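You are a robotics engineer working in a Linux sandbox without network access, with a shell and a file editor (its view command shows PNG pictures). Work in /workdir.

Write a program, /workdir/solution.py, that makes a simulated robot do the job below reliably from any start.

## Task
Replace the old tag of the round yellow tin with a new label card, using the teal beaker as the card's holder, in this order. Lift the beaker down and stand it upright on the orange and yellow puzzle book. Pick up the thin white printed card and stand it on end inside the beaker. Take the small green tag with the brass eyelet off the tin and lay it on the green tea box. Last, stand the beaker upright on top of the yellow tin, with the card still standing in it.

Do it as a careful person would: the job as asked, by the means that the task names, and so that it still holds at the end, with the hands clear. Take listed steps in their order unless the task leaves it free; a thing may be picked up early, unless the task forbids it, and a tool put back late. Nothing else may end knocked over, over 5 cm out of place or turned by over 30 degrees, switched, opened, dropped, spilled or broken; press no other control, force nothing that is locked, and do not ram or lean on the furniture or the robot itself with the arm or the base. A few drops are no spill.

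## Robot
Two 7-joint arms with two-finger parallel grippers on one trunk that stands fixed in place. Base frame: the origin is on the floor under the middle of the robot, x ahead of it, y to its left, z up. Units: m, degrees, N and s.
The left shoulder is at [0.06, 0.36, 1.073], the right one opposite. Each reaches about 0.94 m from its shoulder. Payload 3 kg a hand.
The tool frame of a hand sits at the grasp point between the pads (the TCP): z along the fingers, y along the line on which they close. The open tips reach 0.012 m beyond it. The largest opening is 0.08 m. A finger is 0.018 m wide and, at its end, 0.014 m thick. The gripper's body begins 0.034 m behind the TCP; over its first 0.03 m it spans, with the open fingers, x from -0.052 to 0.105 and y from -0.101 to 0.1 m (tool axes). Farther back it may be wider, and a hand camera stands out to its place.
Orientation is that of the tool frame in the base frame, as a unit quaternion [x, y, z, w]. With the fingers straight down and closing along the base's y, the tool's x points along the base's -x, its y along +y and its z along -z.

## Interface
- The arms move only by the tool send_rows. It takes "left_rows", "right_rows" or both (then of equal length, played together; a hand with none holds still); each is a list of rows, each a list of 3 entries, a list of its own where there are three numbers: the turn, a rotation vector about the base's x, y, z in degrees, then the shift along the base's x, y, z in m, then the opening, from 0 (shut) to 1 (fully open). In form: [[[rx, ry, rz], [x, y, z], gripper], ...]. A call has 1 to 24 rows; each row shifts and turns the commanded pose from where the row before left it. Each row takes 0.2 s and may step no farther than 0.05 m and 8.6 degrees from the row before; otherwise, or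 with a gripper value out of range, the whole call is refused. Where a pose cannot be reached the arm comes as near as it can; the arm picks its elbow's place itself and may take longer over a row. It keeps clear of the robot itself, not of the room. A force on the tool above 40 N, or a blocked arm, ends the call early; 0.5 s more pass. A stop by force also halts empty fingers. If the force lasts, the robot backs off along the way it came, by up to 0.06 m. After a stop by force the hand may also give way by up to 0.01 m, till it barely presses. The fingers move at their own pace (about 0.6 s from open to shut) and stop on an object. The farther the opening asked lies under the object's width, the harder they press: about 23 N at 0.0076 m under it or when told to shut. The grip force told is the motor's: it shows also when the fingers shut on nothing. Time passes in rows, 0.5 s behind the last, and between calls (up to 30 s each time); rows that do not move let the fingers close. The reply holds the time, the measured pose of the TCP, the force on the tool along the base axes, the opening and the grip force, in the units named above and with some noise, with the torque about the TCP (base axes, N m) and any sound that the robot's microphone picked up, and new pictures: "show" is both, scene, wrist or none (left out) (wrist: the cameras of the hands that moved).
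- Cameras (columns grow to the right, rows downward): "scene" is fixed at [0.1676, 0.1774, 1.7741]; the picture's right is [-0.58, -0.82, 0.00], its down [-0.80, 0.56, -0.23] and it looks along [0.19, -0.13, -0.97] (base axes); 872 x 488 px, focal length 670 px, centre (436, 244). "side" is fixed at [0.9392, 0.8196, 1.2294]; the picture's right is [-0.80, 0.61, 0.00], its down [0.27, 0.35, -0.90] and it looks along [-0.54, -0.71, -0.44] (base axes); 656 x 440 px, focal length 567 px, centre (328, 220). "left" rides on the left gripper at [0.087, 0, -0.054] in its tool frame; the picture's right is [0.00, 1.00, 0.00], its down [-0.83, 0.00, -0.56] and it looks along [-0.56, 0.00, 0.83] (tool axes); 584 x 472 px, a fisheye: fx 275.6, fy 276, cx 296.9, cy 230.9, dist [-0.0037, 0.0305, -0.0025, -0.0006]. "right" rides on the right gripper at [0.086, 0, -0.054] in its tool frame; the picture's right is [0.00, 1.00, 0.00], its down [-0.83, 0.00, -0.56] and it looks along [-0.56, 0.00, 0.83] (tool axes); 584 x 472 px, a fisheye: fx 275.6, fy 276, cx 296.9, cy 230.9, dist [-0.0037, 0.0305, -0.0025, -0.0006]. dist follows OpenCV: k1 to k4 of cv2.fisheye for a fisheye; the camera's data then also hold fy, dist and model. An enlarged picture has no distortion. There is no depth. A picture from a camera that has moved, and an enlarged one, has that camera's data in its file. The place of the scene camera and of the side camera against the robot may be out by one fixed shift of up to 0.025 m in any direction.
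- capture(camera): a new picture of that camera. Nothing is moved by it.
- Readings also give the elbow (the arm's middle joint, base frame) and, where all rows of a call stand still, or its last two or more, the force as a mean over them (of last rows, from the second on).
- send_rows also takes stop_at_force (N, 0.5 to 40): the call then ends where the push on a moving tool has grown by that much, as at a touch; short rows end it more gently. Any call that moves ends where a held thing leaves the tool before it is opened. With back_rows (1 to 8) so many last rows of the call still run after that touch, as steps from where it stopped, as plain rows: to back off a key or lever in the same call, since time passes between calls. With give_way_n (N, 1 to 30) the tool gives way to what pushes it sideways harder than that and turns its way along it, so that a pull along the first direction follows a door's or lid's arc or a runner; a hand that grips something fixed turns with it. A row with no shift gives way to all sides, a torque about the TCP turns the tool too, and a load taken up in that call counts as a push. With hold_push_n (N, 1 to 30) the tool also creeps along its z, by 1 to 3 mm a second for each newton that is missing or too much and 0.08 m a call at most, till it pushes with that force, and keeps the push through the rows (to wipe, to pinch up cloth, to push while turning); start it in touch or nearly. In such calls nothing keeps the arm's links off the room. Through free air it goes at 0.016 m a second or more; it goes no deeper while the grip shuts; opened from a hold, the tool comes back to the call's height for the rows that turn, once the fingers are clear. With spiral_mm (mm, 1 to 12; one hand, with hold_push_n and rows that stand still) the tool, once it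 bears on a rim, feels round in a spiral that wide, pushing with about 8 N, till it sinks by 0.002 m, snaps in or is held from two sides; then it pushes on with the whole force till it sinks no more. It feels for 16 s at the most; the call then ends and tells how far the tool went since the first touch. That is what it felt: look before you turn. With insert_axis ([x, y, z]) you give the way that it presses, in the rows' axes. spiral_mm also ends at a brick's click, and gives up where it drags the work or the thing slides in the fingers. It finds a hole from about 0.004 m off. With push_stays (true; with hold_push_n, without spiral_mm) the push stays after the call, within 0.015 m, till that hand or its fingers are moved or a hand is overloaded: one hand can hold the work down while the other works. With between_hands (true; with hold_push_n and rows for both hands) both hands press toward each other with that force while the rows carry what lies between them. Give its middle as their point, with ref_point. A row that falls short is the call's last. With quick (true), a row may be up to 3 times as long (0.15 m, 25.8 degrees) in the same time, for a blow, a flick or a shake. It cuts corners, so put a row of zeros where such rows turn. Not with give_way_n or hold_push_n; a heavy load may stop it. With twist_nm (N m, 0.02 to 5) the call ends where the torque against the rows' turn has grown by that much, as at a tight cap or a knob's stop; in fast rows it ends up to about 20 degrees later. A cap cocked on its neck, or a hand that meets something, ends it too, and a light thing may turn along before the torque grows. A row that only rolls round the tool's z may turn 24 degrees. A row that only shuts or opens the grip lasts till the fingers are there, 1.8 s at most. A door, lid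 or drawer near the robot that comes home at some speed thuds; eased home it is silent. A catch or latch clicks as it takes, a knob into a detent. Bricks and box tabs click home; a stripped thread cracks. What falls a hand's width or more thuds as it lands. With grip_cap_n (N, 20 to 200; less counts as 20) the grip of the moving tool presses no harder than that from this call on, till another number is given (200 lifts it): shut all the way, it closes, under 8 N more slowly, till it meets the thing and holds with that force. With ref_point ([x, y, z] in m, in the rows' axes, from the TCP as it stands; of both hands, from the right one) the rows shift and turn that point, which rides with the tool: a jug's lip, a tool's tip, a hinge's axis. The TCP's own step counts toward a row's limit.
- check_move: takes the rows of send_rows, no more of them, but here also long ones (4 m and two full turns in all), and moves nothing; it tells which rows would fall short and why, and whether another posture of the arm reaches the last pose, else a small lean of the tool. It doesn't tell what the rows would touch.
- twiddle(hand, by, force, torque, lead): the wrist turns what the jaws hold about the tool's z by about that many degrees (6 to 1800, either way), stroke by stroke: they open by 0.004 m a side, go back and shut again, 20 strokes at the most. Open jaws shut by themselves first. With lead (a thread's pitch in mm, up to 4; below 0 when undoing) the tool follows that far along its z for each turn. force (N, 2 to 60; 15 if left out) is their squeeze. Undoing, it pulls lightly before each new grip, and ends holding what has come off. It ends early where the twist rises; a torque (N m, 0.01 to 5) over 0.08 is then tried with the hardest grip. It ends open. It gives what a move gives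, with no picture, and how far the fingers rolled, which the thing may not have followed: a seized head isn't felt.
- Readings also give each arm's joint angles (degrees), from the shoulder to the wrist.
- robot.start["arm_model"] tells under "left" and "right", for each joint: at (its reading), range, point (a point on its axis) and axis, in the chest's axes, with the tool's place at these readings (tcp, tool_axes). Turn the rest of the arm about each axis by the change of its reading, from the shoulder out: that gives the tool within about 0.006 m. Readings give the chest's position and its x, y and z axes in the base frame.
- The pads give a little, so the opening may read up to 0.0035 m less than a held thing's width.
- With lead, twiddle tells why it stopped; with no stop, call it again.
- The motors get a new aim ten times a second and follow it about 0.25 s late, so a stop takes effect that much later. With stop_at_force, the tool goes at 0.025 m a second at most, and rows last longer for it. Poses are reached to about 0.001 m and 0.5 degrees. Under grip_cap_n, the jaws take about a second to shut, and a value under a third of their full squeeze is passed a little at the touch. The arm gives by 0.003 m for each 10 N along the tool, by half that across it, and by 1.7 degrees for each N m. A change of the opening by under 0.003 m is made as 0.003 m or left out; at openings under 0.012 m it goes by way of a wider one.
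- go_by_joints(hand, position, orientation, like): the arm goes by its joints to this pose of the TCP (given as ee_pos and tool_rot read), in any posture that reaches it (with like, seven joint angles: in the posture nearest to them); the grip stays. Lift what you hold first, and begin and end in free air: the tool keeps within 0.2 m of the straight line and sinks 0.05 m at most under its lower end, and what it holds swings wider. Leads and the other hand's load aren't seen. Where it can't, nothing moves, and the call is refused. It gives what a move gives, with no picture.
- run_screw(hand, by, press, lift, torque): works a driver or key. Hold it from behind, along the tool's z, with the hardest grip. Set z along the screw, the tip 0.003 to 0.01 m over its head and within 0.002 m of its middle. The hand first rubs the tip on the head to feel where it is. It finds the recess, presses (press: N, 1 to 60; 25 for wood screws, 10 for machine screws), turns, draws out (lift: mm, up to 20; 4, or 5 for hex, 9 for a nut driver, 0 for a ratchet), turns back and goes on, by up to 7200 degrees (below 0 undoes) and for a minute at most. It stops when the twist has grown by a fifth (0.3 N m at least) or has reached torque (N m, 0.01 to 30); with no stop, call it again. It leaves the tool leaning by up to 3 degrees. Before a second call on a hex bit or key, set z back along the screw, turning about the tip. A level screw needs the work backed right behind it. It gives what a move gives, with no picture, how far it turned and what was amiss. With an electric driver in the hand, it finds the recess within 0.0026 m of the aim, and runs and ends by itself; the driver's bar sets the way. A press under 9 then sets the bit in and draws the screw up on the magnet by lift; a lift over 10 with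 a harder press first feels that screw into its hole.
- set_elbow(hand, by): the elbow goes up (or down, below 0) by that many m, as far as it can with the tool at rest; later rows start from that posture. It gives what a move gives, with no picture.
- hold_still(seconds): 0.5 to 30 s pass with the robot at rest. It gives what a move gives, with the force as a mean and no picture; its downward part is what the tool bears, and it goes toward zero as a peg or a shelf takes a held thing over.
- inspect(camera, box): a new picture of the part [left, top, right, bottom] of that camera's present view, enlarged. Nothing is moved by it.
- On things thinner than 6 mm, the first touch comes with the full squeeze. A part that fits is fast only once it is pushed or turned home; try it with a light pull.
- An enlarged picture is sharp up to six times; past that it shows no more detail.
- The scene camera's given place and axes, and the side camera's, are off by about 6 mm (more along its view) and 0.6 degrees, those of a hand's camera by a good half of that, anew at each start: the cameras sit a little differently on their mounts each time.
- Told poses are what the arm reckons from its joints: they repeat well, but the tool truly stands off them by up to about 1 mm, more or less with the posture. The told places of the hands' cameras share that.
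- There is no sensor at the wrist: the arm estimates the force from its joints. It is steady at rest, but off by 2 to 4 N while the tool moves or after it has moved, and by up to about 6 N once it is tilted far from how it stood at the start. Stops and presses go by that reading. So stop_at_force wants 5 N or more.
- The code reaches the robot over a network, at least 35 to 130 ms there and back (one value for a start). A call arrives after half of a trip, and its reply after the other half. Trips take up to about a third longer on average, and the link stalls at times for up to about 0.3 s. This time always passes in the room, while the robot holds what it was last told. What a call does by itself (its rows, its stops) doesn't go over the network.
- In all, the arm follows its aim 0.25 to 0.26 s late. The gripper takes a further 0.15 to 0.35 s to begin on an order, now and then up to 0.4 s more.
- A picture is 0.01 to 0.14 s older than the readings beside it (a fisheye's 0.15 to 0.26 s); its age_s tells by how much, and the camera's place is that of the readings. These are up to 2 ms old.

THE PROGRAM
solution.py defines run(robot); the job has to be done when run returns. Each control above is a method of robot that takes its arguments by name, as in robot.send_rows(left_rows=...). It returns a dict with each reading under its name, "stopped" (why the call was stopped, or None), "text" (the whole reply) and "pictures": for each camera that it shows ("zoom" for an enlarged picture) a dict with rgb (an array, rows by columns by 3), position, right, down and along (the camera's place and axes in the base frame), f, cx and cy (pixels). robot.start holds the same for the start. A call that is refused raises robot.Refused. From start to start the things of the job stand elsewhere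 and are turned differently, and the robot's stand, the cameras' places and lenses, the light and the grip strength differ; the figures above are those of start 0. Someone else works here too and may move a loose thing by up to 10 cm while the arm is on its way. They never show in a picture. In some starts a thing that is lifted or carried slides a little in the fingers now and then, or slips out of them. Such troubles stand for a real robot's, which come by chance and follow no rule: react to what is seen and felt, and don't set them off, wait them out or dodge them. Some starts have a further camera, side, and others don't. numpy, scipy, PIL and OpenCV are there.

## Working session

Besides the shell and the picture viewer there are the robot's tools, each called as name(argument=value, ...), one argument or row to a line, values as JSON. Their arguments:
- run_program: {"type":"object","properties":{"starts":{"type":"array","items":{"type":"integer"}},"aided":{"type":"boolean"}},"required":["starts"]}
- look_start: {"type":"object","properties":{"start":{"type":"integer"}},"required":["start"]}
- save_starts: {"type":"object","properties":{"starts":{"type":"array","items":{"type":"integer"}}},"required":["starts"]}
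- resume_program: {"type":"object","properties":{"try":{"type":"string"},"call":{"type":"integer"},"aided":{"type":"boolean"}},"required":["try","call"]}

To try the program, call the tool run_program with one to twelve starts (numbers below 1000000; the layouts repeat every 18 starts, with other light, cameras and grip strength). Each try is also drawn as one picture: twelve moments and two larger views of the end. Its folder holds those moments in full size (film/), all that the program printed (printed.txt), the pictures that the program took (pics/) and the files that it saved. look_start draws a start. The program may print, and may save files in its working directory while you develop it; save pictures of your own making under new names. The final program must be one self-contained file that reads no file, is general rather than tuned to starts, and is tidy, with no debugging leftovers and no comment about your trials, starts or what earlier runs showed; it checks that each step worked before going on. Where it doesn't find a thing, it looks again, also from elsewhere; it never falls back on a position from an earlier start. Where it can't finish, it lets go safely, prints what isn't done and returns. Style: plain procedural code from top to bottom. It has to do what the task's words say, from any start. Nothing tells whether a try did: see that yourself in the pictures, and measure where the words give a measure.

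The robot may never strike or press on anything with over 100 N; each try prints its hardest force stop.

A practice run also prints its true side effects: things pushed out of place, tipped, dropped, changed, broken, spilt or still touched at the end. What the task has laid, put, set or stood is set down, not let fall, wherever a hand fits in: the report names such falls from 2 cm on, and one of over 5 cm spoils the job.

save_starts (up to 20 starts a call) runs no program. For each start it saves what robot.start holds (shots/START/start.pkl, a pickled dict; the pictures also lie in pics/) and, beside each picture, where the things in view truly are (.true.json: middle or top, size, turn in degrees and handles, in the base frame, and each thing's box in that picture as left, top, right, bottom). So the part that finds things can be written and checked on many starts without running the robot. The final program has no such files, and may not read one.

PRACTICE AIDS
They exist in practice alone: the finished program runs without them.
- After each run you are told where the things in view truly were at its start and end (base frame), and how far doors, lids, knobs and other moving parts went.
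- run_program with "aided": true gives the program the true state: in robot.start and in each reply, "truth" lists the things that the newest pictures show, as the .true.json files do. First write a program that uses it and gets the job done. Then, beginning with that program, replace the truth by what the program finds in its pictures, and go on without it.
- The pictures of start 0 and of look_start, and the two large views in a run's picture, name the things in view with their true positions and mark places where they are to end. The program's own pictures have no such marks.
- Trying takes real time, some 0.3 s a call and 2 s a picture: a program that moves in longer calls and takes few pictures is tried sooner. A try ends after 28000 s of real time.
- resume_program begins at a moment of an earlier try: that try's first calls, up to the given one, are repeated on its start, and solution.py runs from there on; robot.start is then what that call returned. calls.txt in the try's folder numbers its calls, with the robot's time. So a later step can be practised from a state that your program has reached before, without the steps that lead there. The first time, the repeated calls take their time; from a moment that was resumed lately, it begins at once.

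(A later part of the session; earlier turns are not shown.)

```bash
cd /workdir && cat src/p0_head.py src/p1_see.py
```

```text
"""Re-label the yellow tin: beaker onto the book, card into the beaker, old tag
onto the tea box, beaker with the card onto the tin.

Everything is found with the two hand cameras, by fitting the known outline of
each thing to the edges of its colour. Lengths are in m, angles in degrees.
"""
from contextlib import suppress
from itertools import product

import cv2
import numpy as np
from scipy import ndimage, optimize
from scipy.spatial.transform import Rotation

STEPS = {
    "book": "stand the beaker on the puzzle book",
    "card": "stand the card in the beaker",
    "tag": "lay the tag on the tea box",
    "tin": "stand the beaker on the tin",
}
ROUNDS = 10  # how often the table is surveyed at the most
FOOTING = {"book": 0.04, "tin": 0.012}  # how far off their middles the beaker may stand
# To set a thing down: how far it may have slid in the fingers, how far beyond its place to feel for it, and by what steps.
LANDING = {"beaker": (0.036, 0.01, 0.002), "card": (0.004, 0.0, 0.001), "tag": (0.011, 0.0, 0.0008)}

UP = np.array([0.0, 0.0, 1.0])
DOWN = np.diag([-1.0, 1.0, -1.0])
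HANDS = ("left", "right")
SHOULDER = {"left": np.array([0.06, 0.36, 1.073]), "right": np.array([0.06, -0.36, 1.073])}
PARK = {"left": np.array([0.35, 0.5, 1.15]), "right": np.array([0.25, -0.62, 1.15])}
EASY_POSTURE = {"left": [-20, -45, 0, 146, 0, 79, -20], "right": [-50, -45, 0, 146, 0, 79, -50]}
SURVEY = [
    {"left": (np.array([0.35, 0.5, 1.2]), 0), "right": (np.array([0.35, -0.05, 1.2]), 0)},
    {"left": (np.array([0.65, 0.45, 1.2]), -15), "right": (np.array([0.62, -0.05, 1.2]), -15)},
    {"left": (np.array([0.35, 0.15, 1.2]), 0), "right": (np.array([0.3, -0.45, 1.2]), 0)},
]
WORKSPACE = np.array([[0.2, -0.7, 0.5], [1.0, 0.75, 0.95]])
MAP_CORNER, MAP_SIZE = np.array([0.0, -0.9]), (115, 180)
MAP_GRID = np.dstack([*np.indices(MAP_SIZE) * 0.01, np.zeros(MAP_SIZE)]) + [*MAP_CORNER, 0]
ROBOT_DECK = (0.18, 0.75)  # how far ahead and how high the robot's own stand reaches

state = {}


class Trouble(Exception):
    """A step did not go as planned; the scene has to be looked at afresh."""


# ---------------------------------------------------------------- geometry

def unit(vector):
    return vector / np.linalg.norm(vector, axis=-1, keepdims=True)


def turn(axis, angle):
    return Rotation.from_euler(axis, angle, degrees=True).as_matrix()


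def heading(vector):
    return np.degrees(np.arctan2(vector[1], vector[0]))


def direction(angle):
    return turn("z", angle)[:, 0]


def pointing(yaw, tilt=0.0):
    """Tool axes with the fingers down, then leaning by tilt toward the heading yaw."""
    return turn("z", yaw) @ turn("y", -tilt) @ DOWN


def righting(vector):
    """The least turn that makes a unit vector vertical."""
    return Rotation.align_vectors([UP], [vector])[0].as_matrix()


def wrap(angle, period=360):
    return (angle + period / 2) % period - period / 2


def lean(vector):
    """Angle between a unit vector and the vertical."""
    return np.degrees(np.arccos(np.clip(vector[2], -1, 1)))


def apart(a, b):
    """Horizontal distance."""
    return np.linalg.norm((a - b)[..., :2], axis=-1)


def block(length, width, height, x=0.0, z=0.0):
    return np.array([[x + i * length / 2, j * width / 2, z + k * height / 2]
                     for i in (-1, 1) for j in (-1, 1) for k in (-1, 1)])


def lathe(*profile):
    angles = np.linspace(0, 2 * np.pi, 48, endpoint=False)
    return np.array([[r * np.cos(a), r * np.sin(a), z] for r, z in profile for a in angles])


EYELET = lathe((0.0107, 0.0015), (0.0068, 0.0127))

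# Each thing is a list of convex parts round its middle, each with its colour.
PARTS = {
    "beaker": [(lathe((0.0288, -0.0495), (0.0348, 0.05)), "green")],
    "tin": [(lathe((0.0335, -0.025), (0.035, -0.023), (0.035, 0.023), (0.0335, 0.025)), "yellow")],
    "tea box": [(block(0.1, 0.065, 0.075), "green")],
    "tea box top": [(block(0.1, 0.065, 0.001, z=0.037), "deep green")],
    "book": [(block(0.13, 0.138, 0.002, 0.034, 0.003), "yellow"), (block(0.068, 0.138, 0.002, -0.065, 0.003), "orange")],
    "card": [(block(0.085, 0.055, 0.0008), "white")],
    "tag": [(EYELET, "brass"), (block(0.0592, 0.0493, 0.002), "green")],
    "eyelet": [(EYELET, "brass")],
}
ON_TABLE = {"book": 0.0045, "tin": 0.025, "tea box": 0.0375}  # how high their middles are
TAG_BASE = 0.0017  # from the middle of the tag's plate down to what it lies on
FLAT = [turn("z", yaw) for yaw in range(0, 180, 15)]
LYING = [turn("z", yaw) @ turn("y", 86.5) for yaw in range(0, 360, 20)]
TURNS = {
    "beaker": [np.eye(3)] + LYING,
    "tin": [np.eye(3)],
    "tea box": FLAT,
    "tea box top": FLAT,
    "book": FLAT + [turn("z", 180) @ flat for flat in FLAT],
    "card": FLAT,
    "tag": FLAT,
    "eyelet": [np.eye(3)],
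}


# ---------------------------------------------------------------- pictures

def project(view, points):
    local = (points - view["eye"]) @ view["axes"].T
    radius = np.hypot(local[..., 0], local[..., 1]) + 1e-9
    angle = np.arctan2(radius, local[..., 2])
    bent = angle * np.polyval([*view["dist"][::-1], 1.0], angle ** 2)
    return local[..., :2] * (bent / radius)[..., None] * view["focal"] + view["centre"]


def sample(image, pixels):
    """Values of an image at pixels of any array shape; zero outside."""
    flat = pixels.reshape(-1, 2).astype(np.float32)
    padded = np.pad(flat, ((0, -len(flat) % 256), (0, 0))).reshape(-1, 256, 2)
    values = cv2.remap(image, padded, None, cv2.INTER_LINEAR).reshape(-1, *image.shape[2:])
    return values[:len(flat)].reshape(pixels.shape[:-1] + image.shape[2:])


def ramp(value, zero, one):
    return np.clip((value - zero) / (one - zero), 0, 1)


def chroma(rgb):
    """Log ratios of red to green and of green to blue, and the log brightness."""
    red, green, blue = np.moveaxis(np.log(cv2.GaussianBlur(rgb.astype(np.float32), (0, 0), 0.8) + 5), 2, 0)
    return red - green, green - blue, green


def colour_cast(views):
    """The camera's cast, judged by the wood of the table."""
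    warm, gold, light = np.concatenate([chroma(view["rgb"]) for view in views], axis=1)
    wood = (abs(warm - 0.3) < 0.2) & (abs(gold - 0.36) < 0.24) & (light > 4.5)
    if wood.mean() < 0.03:
        return 0.0, 0.0
    return float(np.median(warm[wood])) - 0.27, float(np.median(gold[wood])) - 0.34


def bare_wood(like_wood, light):
    """Of the wood-coloured pixels, the large smooth stretches that are no darker than their surroundings."""
    blurred = [cv2.GaussianBlur(each.astype(np.float32), (0, 0), 25) for each in (light * like_wood, like_wood)]
    smooth = cv2.morphologyEx(light, cv2.MORPH_GRADIENT, np.ones((3, 3))) < 0.16
    mask = like_wood & smooth & (light > blurred[0] / (blurred[1] + 1e-4) - 0.28)
    labels = ndimage.label(ndimage.binary_opening(mask, np.ones((5, 5))))[0]
    return (labels > 0) & (np.bincount(labels.ravel())[labels] > 1200)


def develop(view):
    """Apply the camera's calibration, and rate every pixel for each colour."""
    camera = state["cameras"][view["hand"]]
    view["axes"] = camera["turn"].T @ view["told axes"]
    view["eye"] = view["told eye"] + camera["shift"] @ view["told axes"]
    warm, gold, light = chroma(view["rgb"])
    warm, gold = warm - camera["cast"][0], gold - camera["cast"][1]
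    off_wood = gold - 1.3 * warm
    rows, columns = np.indices(light.shape)
    free = (np.hypot(columns - view["centre"][0], rows - view["centre"][1]) < 305) & (rows > 4) & (rows < 315)
    colours = {
        "green": ramp(off_wood, 0.06, 0.18) * ramp(warm, 0.16, 0.06) * ramp(gold, -0.12, -0.05)
        * ramp(light, 2.9, 3.3) * ramp(light, 5.2, 5.0),
        "yellow": ramp(off_wood, 0.1, 0.28) * ramp(warm, 0.04, 0.12) * ramp(light, 4.1, 4.4),
        "brass": ramp(gold, 0.4, 0.6) * ramp(off_wood, 0.0, 0.2) * ramp(warm, -0.04, 0.08),
        "orange": ramp(off_wood, -0.14, -0.26) * ramp(light + warm, 4.7, 5.0),
        "white": ramp(np.hypot(warm, gold), 0.24, 0.14) * ramp(light, 4.7, 5.1),
        "wood": bare_wood((abs(off_wood - 0.02) < 0.13) & (warm > 0.16) & (light > 4.2) & free, light),
        "free": free,
    }
    colours["deep green"] = colours["green"] * ramp(warm, -0.03, -0.15)
    view["colours"] = {name: value.astype(np.float32) for name, value in colours.items()}
    view["linear"] = (view["rgb"].astype(np.float32) / 255) ** 2.2
    return view


def raw_view(reply, hand):
    picture = reply["pictures"][hand]
    left, _, right = np.linalg.svd(np.array([picture[axis] for axis in ("right", "down", "along")], float))
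    return {
        "hand": hand, "rgb": picture["rgb"], "told axes": left @ right, "told eye": np.array(picture["position"], float),
        "focal": np.array([picture["f"], picture["fy"]]), "centre": np.array([picture["cx"], picture["cy"]]) - 0.5,
        "dist": np.array(picture["dist"], float),
        "tcp": np.array(reply[hand + "_ee_pos"]), "tool": Rotation.from_quat(reply[hand + "_tool_rot"]).as_matrix(),
    }


# Edges of an open finger in tool axes (mm): two ends, and whether it is known which side is lighter.
FINGER_EDGES = [
    ((8.5, 49.4, 9), (8.5, 49.4, -4), True), ((6.5, 48.5, -5.5), (-7.5, 48.5, -5.5), True),
    ((8.5, 54.6, -4), (8.5, 54.6, 9), False), ((8.5, 66.3, -20.5), (8.5, 57, -6.5), False),
    ((8.5, 67, -30), (8.5, 67, -23), False), ((8.5, 54, 10.3), (8.5, 42, 10.3), False),
    ((8.5, 5, -32.6), (8.5, 38, -32.6), False),
]


def camera_shift(views):
    """How far a hand camera sits off its told place, judged by where it sees its own open fingers."""
    view = {**views[0], "eye": views[0]["told eye"]}
    grey = np.mean([np.log(each["rgb"].mean(axis=2) + 20) for each in views], axis=0).astype(np.float32)
    first, last, signed = (np.array(column) for column in zip(*FINGER_EDGES))
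    points = np.linspace(first, last, 8).reshape(-1, 3) / 1000
    ways = np.tile(last - first, (8, 1)) / 1e5
    points = (np.vstack([points, points * [1, -1, 1]]) + [0, 0.0005, 0]) @ view["tool"].T + view["tcp"]
    ways = np.vstack([ways, ways * [-1, 1, -1]]) @ view["tool"].T
    normals = unit(project(view, points + ways) - project(view, points))[:, ::-1] * [1, -1]
    best = np.zeros(3)
    for step, blur in ((0.0018, 3.0), (0.0004, 1.5), (0.0001, 1.0)):
        smooth = cv2.GaussianBlur(grey, (0, 0), blur)
        slope = np.dstack([cv2.Sobel(smooth, -1, 1, 0), cv2.Sobel(smooth, -1, 0, 1)]) * blur * 0.47
        shifts = best + np.mgrid[-8:9, -8:9, -8:9].reshape(3, -1).T * step
        pixels = project(view, points - (shifts @ view["told axes"])[:, None])
        edge = np.tanh((sample(slope, pixels) * normals).sum(axis=2))
        best = shifts[np.where(np.tile(signed, 16), 2 * edge, abs(edge)).mean(axis=1).argmax()]
    return best


# ---------------------------------------------------------------- finding things in pictures

def outline(view, corners, count):
    """Evenly spread points on the outline of a convex body, and the way outward at each."""
    sight = corners - view["eye"]
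    ahead = unit(sight.mean(axis=0))
    across = unit(np.cross(ahead, view["axes"][1] + 0.01))
    flat = np.stack([sight @ across, sight @ np.cross(ahead, across)], axis=1) / np.maximum(sight @ ahead, 0.01)[:, None]
    first = cv2.convexHull((flat * 1000).astype(np.float32), returnPoints=False).ravel()
    last = np.roll(first, -1)
    lengths = np.linalg.norm(flat[last] - flat[first], axis=1)
    marks = (np.arange(count) + 0.5) * lengths.sum() / count
    side = np.searchsorted(lengths.cumsum(), marks)
    ways = (corners[last] - corners[first])[side]
    points = corners[last[side]] - ways * ((lengths.cumsum()[side] - marks) / lengths[side])[:, None]
    outward = unit(np.cross(points - view["eye"], ways))
    return points, outward * np.sign(((points - corners.mean(axis=0)) * outward).sum())


def likeness(name, views, axes, middles, margin):
    """For each middle, 0 to 1: does the thing's colour lie just inside its outline there, and not just outside?"""
    scores = []
    for corners, colour in PARTS[name]:
        total, seen = 0.0, 0.0
        for view in views:
            points, outward = outline(view, corners @ axes.T + middles[0], 28)
            gap = max(margin, 2.2 * np.linalg.norm(middles[0] - view["eye"]) / view["focal"][0])
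            pairs = np.stack([points - gap * outward, points + gap * outward])
            pixels = project(view, pairs + (middles - middles[0])[:, None, None])
            inside, outside = np.moveaxis(sample(view["colours"][colour], pixels), 1, 0)
            free = sample(view["colours"]["free"], pixels[:, 1])
            total = total + (inside * (1 - 0.7 * outside) * free).mean(axis=1)
            seen = seen + free.mean(axis=1)
        scores.append(total / np.maximum(seen, 0.6 * len(views)))
    return np.prod(scores, axis=0) ** (1 / len(scores))


def edge_offsets(view, colour, pixels, normals, reach):
    """Along each normal: how far off the border of the colour lies (pixels), and how clear it is."""
    steps = np.arange(-reach - 4, reach + 5)
    profile = sample(view["colours"][colour], pixels[:, None] + steps[:, None] * normals[:, None])
    drop = ndimage.correlate1d(profile, np.array([1, 1, 1, 0.5, 0, -0.5, -1, -1, -1]) / 3.5)[:, 4:-4]
    best = (drop * (1 - 0.4 * (steps[4:-4] / reach) ** 2)).argmax(axis=1)
    offsets = steps[4:-4][best].astype(float)
    for _ in range(2):
        line = sample(view["linear"], pixels[:, None] + (offsets[:, None] + np.arange(-3, 4))[..., None] * normals[:, None])
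        contrast = line[:, :1] - line[:, -1:]
        share = ((line[:, 1:-1] - line[:, -1:]) * contrast).sum(axis=2) / ((contrast ** 2).sum(axis=2) + 1e-8)
        offsets += np.clip(share, 0, 1).sum(axis=1) - 2.5
    visible = np.linalg.norm(line[:, 0] ** 0.45 - line[:, -1] ** 0.45, axis=1)
    free = sample(view["colours"]["free"], pixels + (offsets[:, None] + 3) * normals)
    return offsets, ramp(drop[np.arange(len(best)), best], 0.25, 0.6) * ramp(visible, 0.03, 0.1) * free


def fit(name, views, axes, middle, keep_level=False):
    """Shift a pose, and turn it about the vertical, till the outline lies on the edges. A fallen beaker may lean too."""
    sway = 10 if name == "beaker" and not keep_level and middle[2] < state["table"] + 0.085 else 0.3
    stiffness = np.diag(1 / np.array([*np.radians([sway, sway, 20]), 0.02, 0.02, 1e-5 if keep_level else 0.02]) ** 2)
    change = np.zeros(6)
    for span in (0.014, 0.01, 0.007, 0.004, 0.002, 0.002):
        slopes, offsets, weights, scales = [], [], [], []
        for view in views:
            pixel_size = np.linalg.norm(middle - view["eye"]) / view["focal"][0]
            for corners, colour in PARTS[name]:
                points, outward = outline(view, corners @ axes.T + middle, 70)
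                pixels = project(view, points)
                normals = (project(view, points + 1e-4 * outward) - pixels) / 1e-4
                gain = np.linalg.norm(normals, axis=1)
                reach = int(max(3, span / pixel_size))
                offset, clear = edge_offsets(view, colour, pixels, normals / gain[:, None], reach)
                slopes.append(np.hstack([np.cross(points - middle, outward), outward]))
                offsets.append(offset / gain)
                weights.append(0.1 * clear / (pixel_size ** 2 + 0.0003 ** 2))
                scales.append(reach / gain / 3.5)
        slopes, offsets, weights, scales = (np.concatenate(each) for each in (slopes, offsets, weights, scales))
        step = np.zeros(6)
        for _ in range(6):
            trust = weights / (1 + ((offsets - slopes @ step) / scales) ** 2) ** 2
            step = np.linalg.solve(slopes.T @ (slopes * trust[:, None]) + stiffness,
                                   slopes.T @ (trust * offsets) - stiffness @ change)
        change += step
        axes, middle = Rotation.from_rotvec(step[:3]).as_matrix() @ axes, middle + step[3:]
    return {"axes": axes, "middle": middle, "score": likeness(name, views, axes, middle[None], 0.002)[0]}


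def search(name, views, box, turns=None, taken=(), last=None):
    """The best fitting pose of a thing with its middle in the box and outside the taken spheres, or None.

    A box without height fixes the thing's level. Of poses that fit about as well, one near the last known wins.
    """
    grid = np.stack(np.meshgrid(*(np.arange(low, high + 0.005, 0.01) for low, high in box.T), indexing="ij"), axis=-1)
    corners, colour = PARTS[name][0]
    total, seen = 0.0, 0.0
    for view in views:
        pixels = project(view, grid + corners[:, 2].mean() * UP)
        free = sample(view["colours"]["free"], pixels)
        total, seen = total + free * sample(view["colours"][colour], pixels), seen + free
    coloured = total > 0.55 * np.maximum(seen, 0.6 * len(views))
    spots = grid[ndimage.binary_dilation(coloured, iterations=2)]
    for middle, radius in taken:
        spots = spots[np.linalg.norm(spots - middle, axis=1) > radius]
    cells = np.unique(np.floor(spots / 0.06), axis=0, return_inverse=True)[1].ravel()
    guesses = []
    for cell in np.unique(cells):
        middles = spots[cells == cell]
        middles = middles[np.argsort(np.linalg.norm(middles - middles.mean(axis=0), axis=1))]
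        for axes in turns or TURNS[name]:
            scores = likeness(name, views, axes, middles, 0.006)
            guesses.append((scores.max(), axes, middles[scores.argmax()]))
    guesses.sort(key=lambda guess: -guess[0])
    guesses = guesses[:6] + ([(0, last["axes"], np.clip(last["middle"], *box))] if last else [])
    poses = [fit(name, views, axes, middle, box[0, 2] == box[1, 2]) for _, axes, middle in guesses]
    worth = [pose["score"] + 0.1 * bool(last and apart(pose["middle"], last["middle"]) < 0.02) for pose in poses]
    return poses[np.argmax(worth)] if poses else None


def camera_turns(views, landmarks):
    """How each hand camera sits askew: the turns that make all views agree on where the landmarks are."""
    sights = []
    for (number, (name, pose)), view in product(enumerate(landmarks.items()), views):
        seen = fit(name, [view], pose["axes"], pose["middle"])
        if seen["score"] > 0.6:
            sights.append((view, number, unit(seen["middle"] - view["eye"]) @ view["axes"].T))

    def misses(unknown):
        turns, middles = dict(zip(HANDS, Rotation.from_rotvec(unknown[:6].reshape(2, 3)))), unknown[6:].reshape(-1, 3)
        return np.concatenate([unknown[:6] / 0.006] + [
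            (turns[view["hand"]].apply(sight) - unit(middles[number] - view["eye"]) @ view["axes"].T) / 0.0007
            for view, number, sight in sights])

    first = np.concatenate([np.zeros(6)] + [pose["middle"] for pose in landmarks.values()])
    best = optimize.least_squares(misses, first, loss="soft_l1", x_scale=0.01).x
    return dict(zip(HANDS, Rotation.from_rotvec(best[:6].reshape(2, 3)).as_matrix()))


def contrast(view, points, outward):
    """Log colour just inside these points of an outline, less that just outside."""
    gap = 1.6 * np.linalg.norm(points - view["eye"], axis=-1, keepdims=True) / view["focal"][0]
    inside, outside = (np.log(sample(view["linear"], project(view, points + side * gap * outward)) + 0.004)
                       for side in (-1, 1))
    return inside - outside


def card_in_fingers(view, tcp, tool):
    """The pose in tool axes of a card pinched by another hand, from its three free edges."""
    sides = [[0.0275, 0, z] for z in np.linspace(-0.015, 0.04, 12)]
    points = np.vstack([sides, np.multiply(sides, [-1, 1, 1]), [[x, 0, 0.0425] for x in np.linspace(-0.025, 0.025, 16)]])
    outward = np.repeat([[1, 0, 0], [-1, 0, 0], [0, 0, 1]], [12, 12, 16], axis=0)
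    best = np.array([0.0, 0.03, 0.0])
    for steps in ((0.002, 0.002, 2.5), (0.0004, 0.0004, 0.4)):
        tries = best + np.mgrid[-10:11, -13:14, -12:13].reshape(3, -1).T * steps
        axes = turn("y", tries[:, 2:])
        middles = tries[:, :1] * [1, 0, 0] + tries[:, 1:2] * [0, 0, 1]
        seen = contrast(view, (points @ axes.transpose(0, 2, 1) + middles[:, None]) @ tool.T + tcp,
                        outward @ axes.transpose(0, 2, 1) @ tool.T)
        scores = np.tanh(np.linalg.norm(seen, axis=2) / 2).mean(axis=1) + 0.3 * np.tanh(seen.mean(axis=2)).mean(axis=1)
        best = tries[scores.argmax()]
    return {"axes": axes[scores.argmax()], "middle": middles[scores.argmax()], "score": scores.max()}


def card_top_edge(views, beaker):
    """The upper edge of a card standing in the beaker: a light line against the dark inside."""
    yaw, offset, height = np.mgrid[0:180:3, -0.018:0.0181:0.001, -0.012:0.015:0.0015].reshape(3, -1, 1)
    along = np.hstack([np.cos(np.radians(yaw)), np.sin(np.radians(yaw)), 0 * yaw])
    across = np.cross(UP, along)
    middles = beaker["middle"] + (0.05 + height) * UP + offset * across
    points = middles[:, None] + np.linspace(-0.019, 0.019, 12)[:, None] * along[:, None]
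    scores = 0.0
    for view in views:
        red = np.log(view["linear"][..., 0] + 0.004)
        aside = unit(np.cross(points - view["eye"], along[:, None])) * 0.003
        line, one, other = (sample(red, project(view, points + side * aside)) for side in (0, -1, 1))
        ridge = 2 * line - np.minimum(one, other) - np.maximum(line, np.maximum(one, other))
        scores = scores + np.percentile(ridge, 20, axis=1)
    best = scores.argmax()
    return {"middle": middles[best], "yaw": yaw[best, 0], "score": scores[best] / len(views)}


def table_edge(view, point, outward):
    """Where the table ends, straight outward from a point near its edge."""
    steps = np.arange(-0.03, 0.2, 0.001)
    across = np.r_[point[:2], state["table"]] + np.linspace(-0.07, 0.07, 29)[:, None] * np.cross(UP, outward)
    wood = sample(view["colours"]["wood"], project(view, across + steps[:, None, None] * outward)).mean(axis=1) > 0.2
    if not wood.any():
        raise Trouble("the table's edge is not to be seen")
    return point + (steps[wood].max() + 0.003) * outward


# ---------------------------------------------------------------- what stands on the table

def cells(points):
    """Indices of the map's cells under these points."""
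    index = np.round((points[..., :2] - MAP_CORNER) / 0.01).astype(int)
    return tuple(np.moveaxis(np.clip(index, 0, np.subtract(MAP_SIZE, 1)), -1, 0))


def corners_of(name, pose):
    return np.vstack([corners for corners, _ in PARTS[name]]) @ pose["axes"].T + pose["middle"]


def footprint(corners, margin=0):
    mask = np.zeros(MAP_SIZE, np.uint8)
    cv2.fillConvexPoly(mask, cv2.convexHull(np.stack(cells(corners)[::-1], axis=1).astype(np.int32)), 1)
    return ndimage.maximum_filter(mask, 2 * margin + 1) > 0


def silhouette(view, corners):
    mask = np.zeros(view["rgb"].shape[:2], np.uint8)
    return cv2.fillConvexPoly(mask, cv2.convexHull(project(view, corners).astype(np.int32)), 1) > 0


def ground(view, book):
    """Where the picture shows the bare table, or the book that lies flat on it."""
    colours, patch = view["colours"], np.ones((5, 5))
    mask = colours["wood"] > 0
    if book:
        cover = ndimage.binary_closing(np.maximum(colours["yellow"], colours["orange"]) > 0.5, patch)
        mask = ndimage.binary_closing(mask | cover & silhouette(view, corners_of("book", book)), patch)
    return mask * colours["free"]


def carve(views, table, book):
    """A height map, and where the table is: space is free wherever some view sees the ground through it."""
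    grid = MAP_GRID[:, :, None] + (table + 0.01 * np.arange(23))[:, None] * UP
    free = sum(sample(ground(view, book), project(view, grid)) for view in views) > 0.5
    heights = table + 0.01 * np.cumprod(~free, axis=2).sum(axis=2)
    top = footprint(cv2.boxPoints(cv2.minAreaRect(grid[free[..., 0], 0, :2].astype(np.float32))))
    heights[~ndimage.binary_erosion(top, iterations=2) & (ndimage.minimum_filter(heights, 5) <= table)] = table
    heights[~top] = table
    heights[MAP_GRID[..., 0] < ROBOT_DECK[0]] = ROBOT_DECK[1]
    return heights, top
```

```bash
cd /workdir && cat src/p2_move.py
```

```text
def height_map(skip=None):
    """The clutter, with the things of the job where they were last seen."""
    heights = state["clutter"].copy()
    for name, pose in state["places"].items():
        corners = corners_of(name, pose)
        under = footprint(corners)
        if name != skip:
            heights[under] = np.maximum(heights[under], corners[:, 2].max())
    return heights


def hand_points(opening=None):
    """Points on the underside of the hand in tool axes; with the fingers, if their opening is given."""
    body = np.mgrid[-0.05:0.051:0.02, -0.1:0.101:0.02, -0.064:-0.033:0.03].reshape(3, -1).T
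    camera = np.mgrid[0.065:0.106:0.02, -0.04:0.041:0.02, -0.084:-0.033:0.05].reshape(3, -1).T
    parts = [body, camera, lathe((0.055, -0.1), (0.06, -0.16), (0.06, -0.22))[::4]]
    if opening is not None:
        parts.append([[x, side * (opening / 2 + y), z] for x in (-0.009, 0.009) for side in (-1, 1)
                      for y, z in ((0, 0.011), (0.014, 0.011), (0.027, -0.022))])
    return np.vstack(parts)


def free_space(skip):
    """For each voxel over the map, how far off the nearest thing is; below zero inside things."""
    heights = height_map(skip)
    heights[~state["table top"] & (heights <= state["table"])] = 0.0
    solid = state["table"] + 0.01 * np.arange(-4.5, 40) < heights[..., None]
    return 0.01 * np.where(solid, 0.5 - ndimage.distance_transform_edt(solid), ndimage.distance_transform_edt(~solid) - 0.5)


def crowding(space, position, axes, opening=None):
    """A cost that grows as the hand comes near to things, and is prohibitive where it would run into them."""
    index = (hand_points(opening) @ axes.T + position - np.r_[MAP_CORNER, state["table"] - 0.045]) / 0.01
    room = ndimage.map_coordinates(space, index.T, order=1, mode="nearest")
    return 120 * max(0.0, 0.025 - room.min()) + 400 * np.maximum(0.0, -room).sum() + 100 * (room.min() < -0.014)


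def clearing(skip, inset, costs):
    """The spot at least so far inside the table's edge that has the most room, less a cost for each cell."""
    top = state["table top"]
    bare = (height_map(skip) < state["table"] + 0.025) & ~footprint(corners_of("book", place_of("book")))
    room = 0.01 * ndimage.distance_transform_edt(~top | bare)
    worth = np.where(0.01 * ndimage.distance_transform_edt(top) >= inset, np.minimum(room, 0.14) - costs, -np.inf)
    return MAP_GRID[np.unravel_index(worth.argmax(), MAP_SIZE)] + state["table"] * UP


def sliding_effort(name, goal):
    """For each cell, how hard it is to slide the thing from there to the goal with a hand on its top."""
    def overlap(heights, points):
        return np.maximum(0, heights[cells(MAP_GRID[:, :, None] + points)] - points[:, 2]).sum(axis=2)

    heights, levels = ndimage.maximum_filter(height_map(name), 3), corners_of(name, place_of(name))[:, 2]
    of_hand = np.min([overlap(heights - levels.max(), hand_points() @ pointing(yaw).T + 0.006 * UP)
                      for yaw in range(0, 360, 30)], axis=0)
    of_thing = overlap(np.where(state["table top"], heights - levels.min(), 0.03), lathe((0.025, 0.004), (0.05, 0.004))[::4])
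    toll, effort = 0.01 + 200 * (of_hand + of_thing), np.full(MAP_SIZE, 1e9)
    effort[cells(goal)] = 0
    for _ in range(200):
        effort = np.minimum(effort, ndimage.grey_erosion(effort, structure=-np.hypot(*np.mgrid[-1:2, -1:2])) + toll)
    return effort


def downhill(effort, start, count):
    """So many steps from a point toward where the effort is zero."""
    way, neighbours = [start], 0.01 * np.mgrid[-1:2, -1:2, :1].reshape(3, -1).T
    for _ in range(count):
        way.append(way[-1] + neighbours[effort[cells(way[-1] + neighbours)].argmin()])
    return np.array(way)


# ---------------------------------------------------------------- moving

def hand_pose(hand):
    readings = state["readings"]
    return np.array(readings[hand + "_ee_pos"]), Rotation.from_quat(readings[hand + "_tool_rot"]).as_matrix()


def opening_of(hand):
    return state["readings"][hand + "_opening"]


def holds(hand):
    return bool(state["held"]) and state["held"]["hand"] == hand


def other(hand):
    return HANDS[hand == "left"]


def azimuth(hand, point):
    return heading(point - SHOULDER[hand])


def stretch(hand, *points):
    """A cost for points that are awkwardly near to the shoulder or far from it."""
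    return np.max([abs(apart(point, SHOULDER[hand]) - 0.58) for point in points], axis=0)


def row(hand, start, goal, share=1.0):
    spin = Rotation.from_matrix(goal[1] @ start[1].T).as_rotvec(degrees=True)
    return [(spin * share).tolist(), ((goal[0] - start[0]) * share).tolist(), state["grip"][hand]]


def still(hand, count):
    return [[[0, 0, 0], [0, 0, 0], state["grip"][hand]]] * count


def rows_through(hand, poses, step):
    rows = []
    for start, goal in zip([hand_pose(hand)] + poses, poses):
        spin, shift, _ = row(hand, start, goal)
        count = int(np.ceil(max(np.linalg.norm(shift) / step, np.linalg.norm(spin) / 7, 0.5)))
        rows += [row(hand, start, goal, 1 / count)] * count
    return rows


def play(rows, **options):
    """Send each hand's rows; returns the last reply. Any stop but a touch that was asked for is trouble."""
    length = max(len(each) for each in rows.values())
    rows = {hand: each + still(hand, length - len(each)) for hand, each in rows.items()}
    for first in range(0, length, 24):
        batch = {hand + "_rows": each[first:first + 24] for hand, each in rows.items()}
        reply = state["robot"].send_rows(**batch, **options)
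        state["readings"].update(reply)
        stopped, held = reply["stopped"] or "", state["held"]
        if held and ("left the tool" in stopped or opening_of(held["hand"]) < max(held["width"] - 0.006, 0.00025)):
            state["held"] = None
            raise Trouble(f"the {held['name']} is no longer in the fingers")
        if "stop_at_force" in options and "force" in stopped:
            break
        if stopped:
            raise Trouble(stopped)
    return reply


def move(hand, position, axes=None, step=0.035, feel=None):
    """A straight move. With feel (N) it ends at a touch, and tells whether there was one."""
    goal = position, hand_pose(hand)[1] if axes is None else axes
    options = {"stop_at_force": feel} if feel else {}
    for _ in range(2):
        if play({hand: rows_through(hand, [goal], step)}, **options)["stopped"]:
            return True
        if is_at(hand, goal):
            return False
    raise Trouble(f"the {hand} hand cannot reach {np.round(position, 3)}")


def is_at(hand, pose):
    spin, shift, _ = row(hand, hand_pose(hand), pose)
    return np.linalg.norm(shift) < 0.005 and np.linalg.norm(spin) < 2.5


def shift_hand(hand, by, **options):
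    return move(hand, hand_pose(hand)[0] + by, **options)


def route(hand, position, axes, bow):
    """A way to a pose that passes above everything, bowed sideways by so much; a load stays as low as it can.

    Returns a cost, which is low for a low way over the bare table, and the positions and axes.
    """
    start, start_axes = hand_pose(hand)
    points = hand_points(opening_of(hand))
    if holds(hand):
        points = np.vstack([points, corners_of(state["held"]["name"], state["held"])])
    spin = Rotation.from_matrix(axes @ start_axes.T).as_rotvec()
    count = int(max(apart(start, position) / 0.013, np.degrees(np.linalg.norm(spin)) / 3.3) / 2 + 1) * 2
    shares = np.linspace(0, 1, count + 1)[:, None]
    spots = start + shares * (position - start) + bow * np.sin(np.pi * shares) * np.cross(UP, position - start)
    turns = Rotation.from_rotvec(shares * spin).as_matrix() @ start_axes
    heights = ndimage.maximum_filter(height_map(), 3)
    swept = points @ turns.transpose(0, 2, 1) + (spots * [1, 1, 0])[:, None]
    levels = ndimage.maximum_filter1d((heights[cells(swept)] - swept[..., 2]).max(axis=1), 5) + 0.025
    near_goal = apart(spots, position) < 0.17  # what stands at the goal may have been moved meanwhile
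    levels = np.maximum(levels, near_goal * (position[2] - 0.02) if holds(hand) else spots[:, 2])
    levels[[0, -1]] = np.maximum(levels[[0, -1]], spots[[0, -1], 2])
    spots[:, 2] = (levels - 0.012 * count * abs(shares - shares.T)).max(axis=1)
    below = ndimage.maximum_filter(np.minimum(heights, state["table"] + 0.04), 5)
    brink = ~ndimage.binary_erosion(state["table top"], iterations=8)
    return (spots[:, 2] + (below + 0.2 * brink)[cells(spots)]).mean() + 0.03 * abs(bow), spots, turns


def travel(hand, position, axes):
    bows = np.linspace(-0.24, 0.24, 13) if holds(hand) else [0.0]
    _, spots, turns = min((route(hand, position, axes, bow) for bow in bows), key=lambda way: way[0])
    if spots[0, 2] > hand_pose(hand)[0][2] + 0.002:
        move(hand, spots[0])
    play({hand: rows_through(hand, list(zip(spots[2::2], turns[2::2])), 0.04)})
    for goal in (spots[-1], position):
        if not is_at(hand, (goal, axes)):
            move(hand, goal, axes)


def reachable(hand, poses):
    path = [hand_pose(hand)] + poses
    try:
        reply = state["robot"].check_move(**{hand + "_rows": [row(hand, a, b) for a, b in zip(path, path[1:])]})
    except state["robot"].Refused:
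        return False
    return "every row is in reach" in reply["text"]


def first_reachable(options, what, limit=25):
    """Of plans with a cost, a hand and poses, the cheapest that the arm can follow. One that has failed costs more."""
    for plan, failed in product(options, state["failed"]):
        grasps = zip(plan["poses"][1], failed["poses"][1])
        if plan["hand"] == failed["hand"] and all(np.allclose(*pair, atol=0.03) for pair in grasps):
            plan["cost"] += 1.0
    for plan in sorted(options, key=lambda plan: plan["cost"])[:80]:
        if plan["cost"] < limit and reachable(plan["hand"], plan["poses"]):
            state["plans"].append(plan)
            return plan
    raise Trouble(f"no hand can get at the {what}")


def change_posture(hand, position, axes, like):
    with suppress(state["robot"].Refused):
        state["readings"].update(state["robot"].go_by_joints(
            hand=hand, position=position.tolist(), orientation=Rotation.from_matrix(axes).as_quat().tolist(), like=like))


def flip_wrist(hand):
    """Bend the wrist the other way, with the tool a little higher."""
    *arm, roll, bend, spin = state["readings"][hand + "_joint angles"]
    shift_hand(hand, 0.04 * UP)
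    change_posture(hand, *hand_pose(hand), [*arm, wrap(roll + 180), -bend, wrap(spin + 180)])


def park(*hands):
    """Raise each hand, and bring it out of the way in an easy posture; it opens with its next move."""
    for hand in hands:
        for share in (0.0, 0.25, 0.5, 1.0):
            position, axes = hand_pose(hand)
            if is_at(hand, (PARK[hand], DOWN)):
                break
            inward = max(0.0, apart(position, SHOULDER[hand]) - 0.7) * direction(azimuth(hand, position))
            above = np.r_[position[:2] - inward[:2], max(position[2], 1.02)]
            if share or position[2] < 1.0:
                play({hand: rows_through(hand, [(above, axes), (above + share * (PARK[hand] - above), axes)], 0.04)})
            change_posture(hand, PARK[hand], DOWN, EASY_POSTURE[hand])
        if not is_at(hand, (PARK[hand], DOWN)):
            move(hand, PARK[hand], DOWN)
        state["grip"][hand] = 1.0


def set_grip(hand, opening):
    """Returns how far the fingers stand apart afterwards."""
    state["grip"][hand] = opening / 0.08
    play({hand: still(hand, 1)})
    return opening_of(hand)


def in_hand(hand, pose, position, axes):
    """A thing's pose in tool axes, if the hand takes it at this position."""
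    return {"hand": hand, "from": (position, axes),
            "axes": axes.T @ pose["axes"], "middle": (pose["middle"] - position) @ axes}


def take_hold(hand, name):
    held = in_hand(hand, state["places"].pop(name), *hand_pose(hand))
    state["held"] = {**held, "name": name, "width": opening_of(hand)}


def let_go(opening):
    held, state["held"] = state["held"], None
    position, axes = hand_pose(held["hand"])
    state["places"][held["name"]] = {"axes": axes @ held["axes"], "middle": position + axes @ held["middle"]}
    set_grip(held["hand"], opening)


def feel_down(hand, position, axes, beyond, step):
    """Go down to a touch that is expected at this position, or so far beyond; returns how high above it the hand ends.

    The force reading drifts, so an early touch counts only if the hand then gets no lower.
    """
    last = np.inf
    while move(hand, position - beyond * UP, axes, step=step, feel=6):
        height = hand_pose(hand)[0][2] - position[2]
        if height < 0.003 or last - height < 0.0015:
            break
        last = height
    return hand_pose(hand)[0][2] - position[2]


def set_down(hand, position, axes):
    """Lower the load to where the hand would be at this position; tells whether it has come to rest there."""
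    slack, beyond, step = LANDING[state["held"]["name"]]
    move(hand, position + (slack + 0.003) * UP, axes, step=0.012)
    return -0.007 < feel_down(hand, position, axes, beyond, step) < slack


def slide(hand, name, poses):
    """Press the fingertips on a thing at the first of these poses of theirs, and draw them through the others."""
    spot, axes = poses[0]
    travel(hand, spot + 0.045 * UP, axes)
    if abs(feel_down(hand, spot + 0.012 * UP, axes, 0.01, 0.002)) > 0.007:
        raise Trouble(f"the fingertips did not meet the {name}")
    play({hand: still(hand, 6)}, hold_push_n=8)
    start = hand_pose(hand)[0]
    with suppress(Trouble):
        play({hand: rows_through(hand, [(point - spot + start, axes) for point, axes in poses[1:]], 0.007)})
    state["places"][name]["middle"] = place_of(name)["middle"] + (hand_pose(hand)[0] - start) * [1, 1, 0]
    shift_hand(hand, 0.05 * UP)


def put_down(position, axes):
    """Put the held thing down with the hand at this pose, or else on whatever is under it, and let go."""
    hand, width, rests = state["held"]["hand"], state["held"]["width"], False
    with suppress(Trouble):
        travel(hand, position + 0.03 * UP, axes)
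        rests = set_down(hand, position, axes)
    if state["held"] and not rests:
        with suppress(Trouble):
            move(hand, np.r_[hand_pose(hand)[0][:2], state["table"]], step=0.004, feel=6)
    if state["held"]:
        let_go(min(0.08, width + 0.02))


# ---------------------------------------------------------------- looking

def without(view, corners):
    """The view, less the part that this body hides."""
    free = view["colours"]["free"] * ~ndimage.maximum_filter(silhouette(view, corners), 13)
    return {**view, "colours": {**view["colours"], "free": free}}


def look(hand):
    view = develop(raw_view(play({hand: still(hand, 3)}, show="wrist"), hand))
    if holds(hand):
        return without(view, corners_of(state["held"]["name"], state["held"]) @ view["tool"].T + view["tcp"])
    return view


def around(middle, reach, height):
    return np.array([middle - [reach, reach, height], middle + [reach, reach, height]])


def locate(name, views, level=None):
    """Find a thing again in close views, near where it was last seen; tells whether it has stayed there.

    Where the level of its middle is known, only its place on that level is looked for.
    """
    last = place_of(name)
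    if name == "tag" and lies_on_tea_box(0.06):
        locate("tea box", views)
        find_tag_on_tea_box(views, 0.6)
    else:
        model = "tea box top" if name == "tea box" else name
        turns = ([np.eye(3)] if upright(last) else LYING) if name == "beaker" else None
        box = around(last["middle"], 0.12, 0.02) if level is None else around(np.r_[last["middle"][:2], level], 0.12, 0.0)
        pose = search(model, views[-1:], box, turns, last=last)
        if not pose or pose["score"] < 0.45:
            raise Trouble(f"the {name} is not where it was")
        if len(views) > 1 and likeness(model, views[:1], pose["axes"], pose["middle"][None], 0.005)[0] > 0.45:
            pose = max((fit(model, views, guess["axes"], guess["middle"], level is not None) for guess in (pose, last)),
                       key=lambda fitted: fitted["score"])
        state["places"][name] = pose
    return apart(place_of(name)["middle"], last["middle"]) < 0.02


def locate_beaker(views):
    """As locate; a beaker on the book or the tin mirrors their colour, so its level is taken from them."""
    levels = [top_of(support)[2] + 0.0495 for support in FOOTING if stands_on(support, 0.06)]
    return locate("beaker", views, levels[0] if levels else None)


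def survey_views(round_number):
    """Pictures of the whole table from high up, from new places each round."""
    aside = np.array([(0, 0, 0), (0, 0.04, -0.04), (-0.04, -0.05, 0)][round_number % 3])
    views = []
    park(*HANDS)
    for stop in SURVEY:
        play({hand: rows_through(hand, [(position + aside, pointing(0, tilt))], 0.04)
              for hand, (position, tilt) in stop.items()})
        reply = play({hand: still(hand, 3) for hand in HANDS}, show="wrist")
        views += [raw_view(reply, hand) for hand in HANDS]
    park(*HANDS)
    return views


def slab(low, high):
    """The part of the workspace between two heights."""
    return np.array([[*WORKSPACE[0, :2], low], [*WORKSPACE[1, :2], high]])


def calibrate(views):
    """Learn the hand cameras' true places and colours, and the table's height, from the survey's pictures."""
    def learn(turns):
        for hand in HANDS:
            own = [view for view in views if view["hand"] == hand]
            own[0]["axes"] = turns[hand].T @ own[0]["told axes"]
            state["cameras"][hand] = {"turn": turns[hand], "shift": camera_shift(own), "cast": colour_cast(own)}
        for view in views:
            develop(view)

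    learn({hand: np.eye(3) for hand in HANDS})
    book = search("book", views, WORKSPACE, TURNS["book"][::2])
    if not book or book["score"] < 0.4:
        raise Trouble("the book is not to be seen")
    card = search("card", views, slab(book["middle"][2], book["middle"][2] + 0.2))
    learn(camera_turns(views, {"book": book, "card": card} if card and card["score"] > 0.7 else {"book": book}))
    state["table"] = fit("book", views, book["axes"], book["middle"])["middle"][2] - ON_TABLE["book"]
    state["clutter"] = np.full(MAP_SIZE, state["table"])


def survey(round_number):
    """Find all things of the job anew, and map what stands round them."""
    views = survey_views(round_number)
    if state["table"] is None:
        calibrate(views)
    views, table, places = [develop(view) for view in views], state["table"], {}

    def find(name, low, high, least, turns=None, taken=()):
        spheres = [(places[each]["middle"], radius) for each, radius in taken if each in places]
        pose = search(name, views, slab(low, high), turns, spheres, state["places"].get(name) if name in ON_TABLE else None)
        if pose and pose["score"] > max(least, places.get(name, {"score": 0})["score"]):
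            places[name] = pose

    for name, height in ON_TABLE.items():
        find(name, table + height, table + height, 0.4, taken=[("book", 0.1)])
    find("beaker", table + 0.04, table + 0.14, 0.45, [np.eye(3)], [("tea box", 0.055)])
    find("beaker", table + 0.02, table + 0.05, 0.5, LYING, [("tea box", 0.06)])
    find("card", table - 0.005, table + 0.2, 0.8)
    find("tag", table - 0.005, table + 0.1, 0.6, taken=[("tea box", 0.065)])
    state["places"] = places
    if "tag" not in places and "tea box" in places:
        find_tag_on_tea_box(views, 0.4)
    clutter, state["table top"] = carve(views, table, places.get("book"))
    clutter = np.where(state["clutter"] > table + 0.02, np.minimum(clutter, state["clutter"]), clutter)
    for name, pose in places.items():
        corners = corners_of(name, pose)
        near = footprint(corners, 2 if name in ("book", "tea box", "beaker") else 1)
        clutter[near] = np.minimum(clutter[near], state["clutter"][near] if name != "card" else corners[:, 2].min())
        if name == "card" and pose["middle"][2] > table + 0.03:
            state["stand"] = corners
    if state["stand"] is not None:
        clutter[footprint(state["stand"])] = state["stand"][:, 2].min()
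    state["clutter"] = clutter


def find_tag_on_tea_box(views, least):
    """Green on green, the tag shows by its eyelet alone."""
    eyelet = search("eyelet", views, around(top_of("tea box") + TAG_BASE * UP, 0.05, 0.0))
    state["places"].pop("tag", None)
    if eyelet and eyelet["score"] > least:
        state["places"]["tag"] = eyelet


def place_of(name):
    if name not in state["places"]:
        raise Trouble(f"the {name} is not to be seen")
    return state["places"][name]


def top_of(name):
    pose = place_of(name)
    return np.r_[pose["middle"][:2], corners_of(name, pose)[:, 2].max()]


def upright(pose):
    return lean(pose["axes"][:, 2]) < 45


def rests_on(name, height, support, within):
    """Is the thing's middle that high above the support's top, and within that distance of its middle?"""
    if name not in state["places"] or support not in state["places"]:
        return False
    middle, top = place_of(name)["middle"], top_of(support)
    return abs(middle[2] - height - top[2]) < 0.015 and apart(middle, top) < within


def stands_on(support, within):
    return rests_on("beaker", 0.05, support, within) and upright(place_of("beaker"))


def lies_on_tea_box(within):
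    return rests_on("tag", TAG_BASE, "tea box", within)
```

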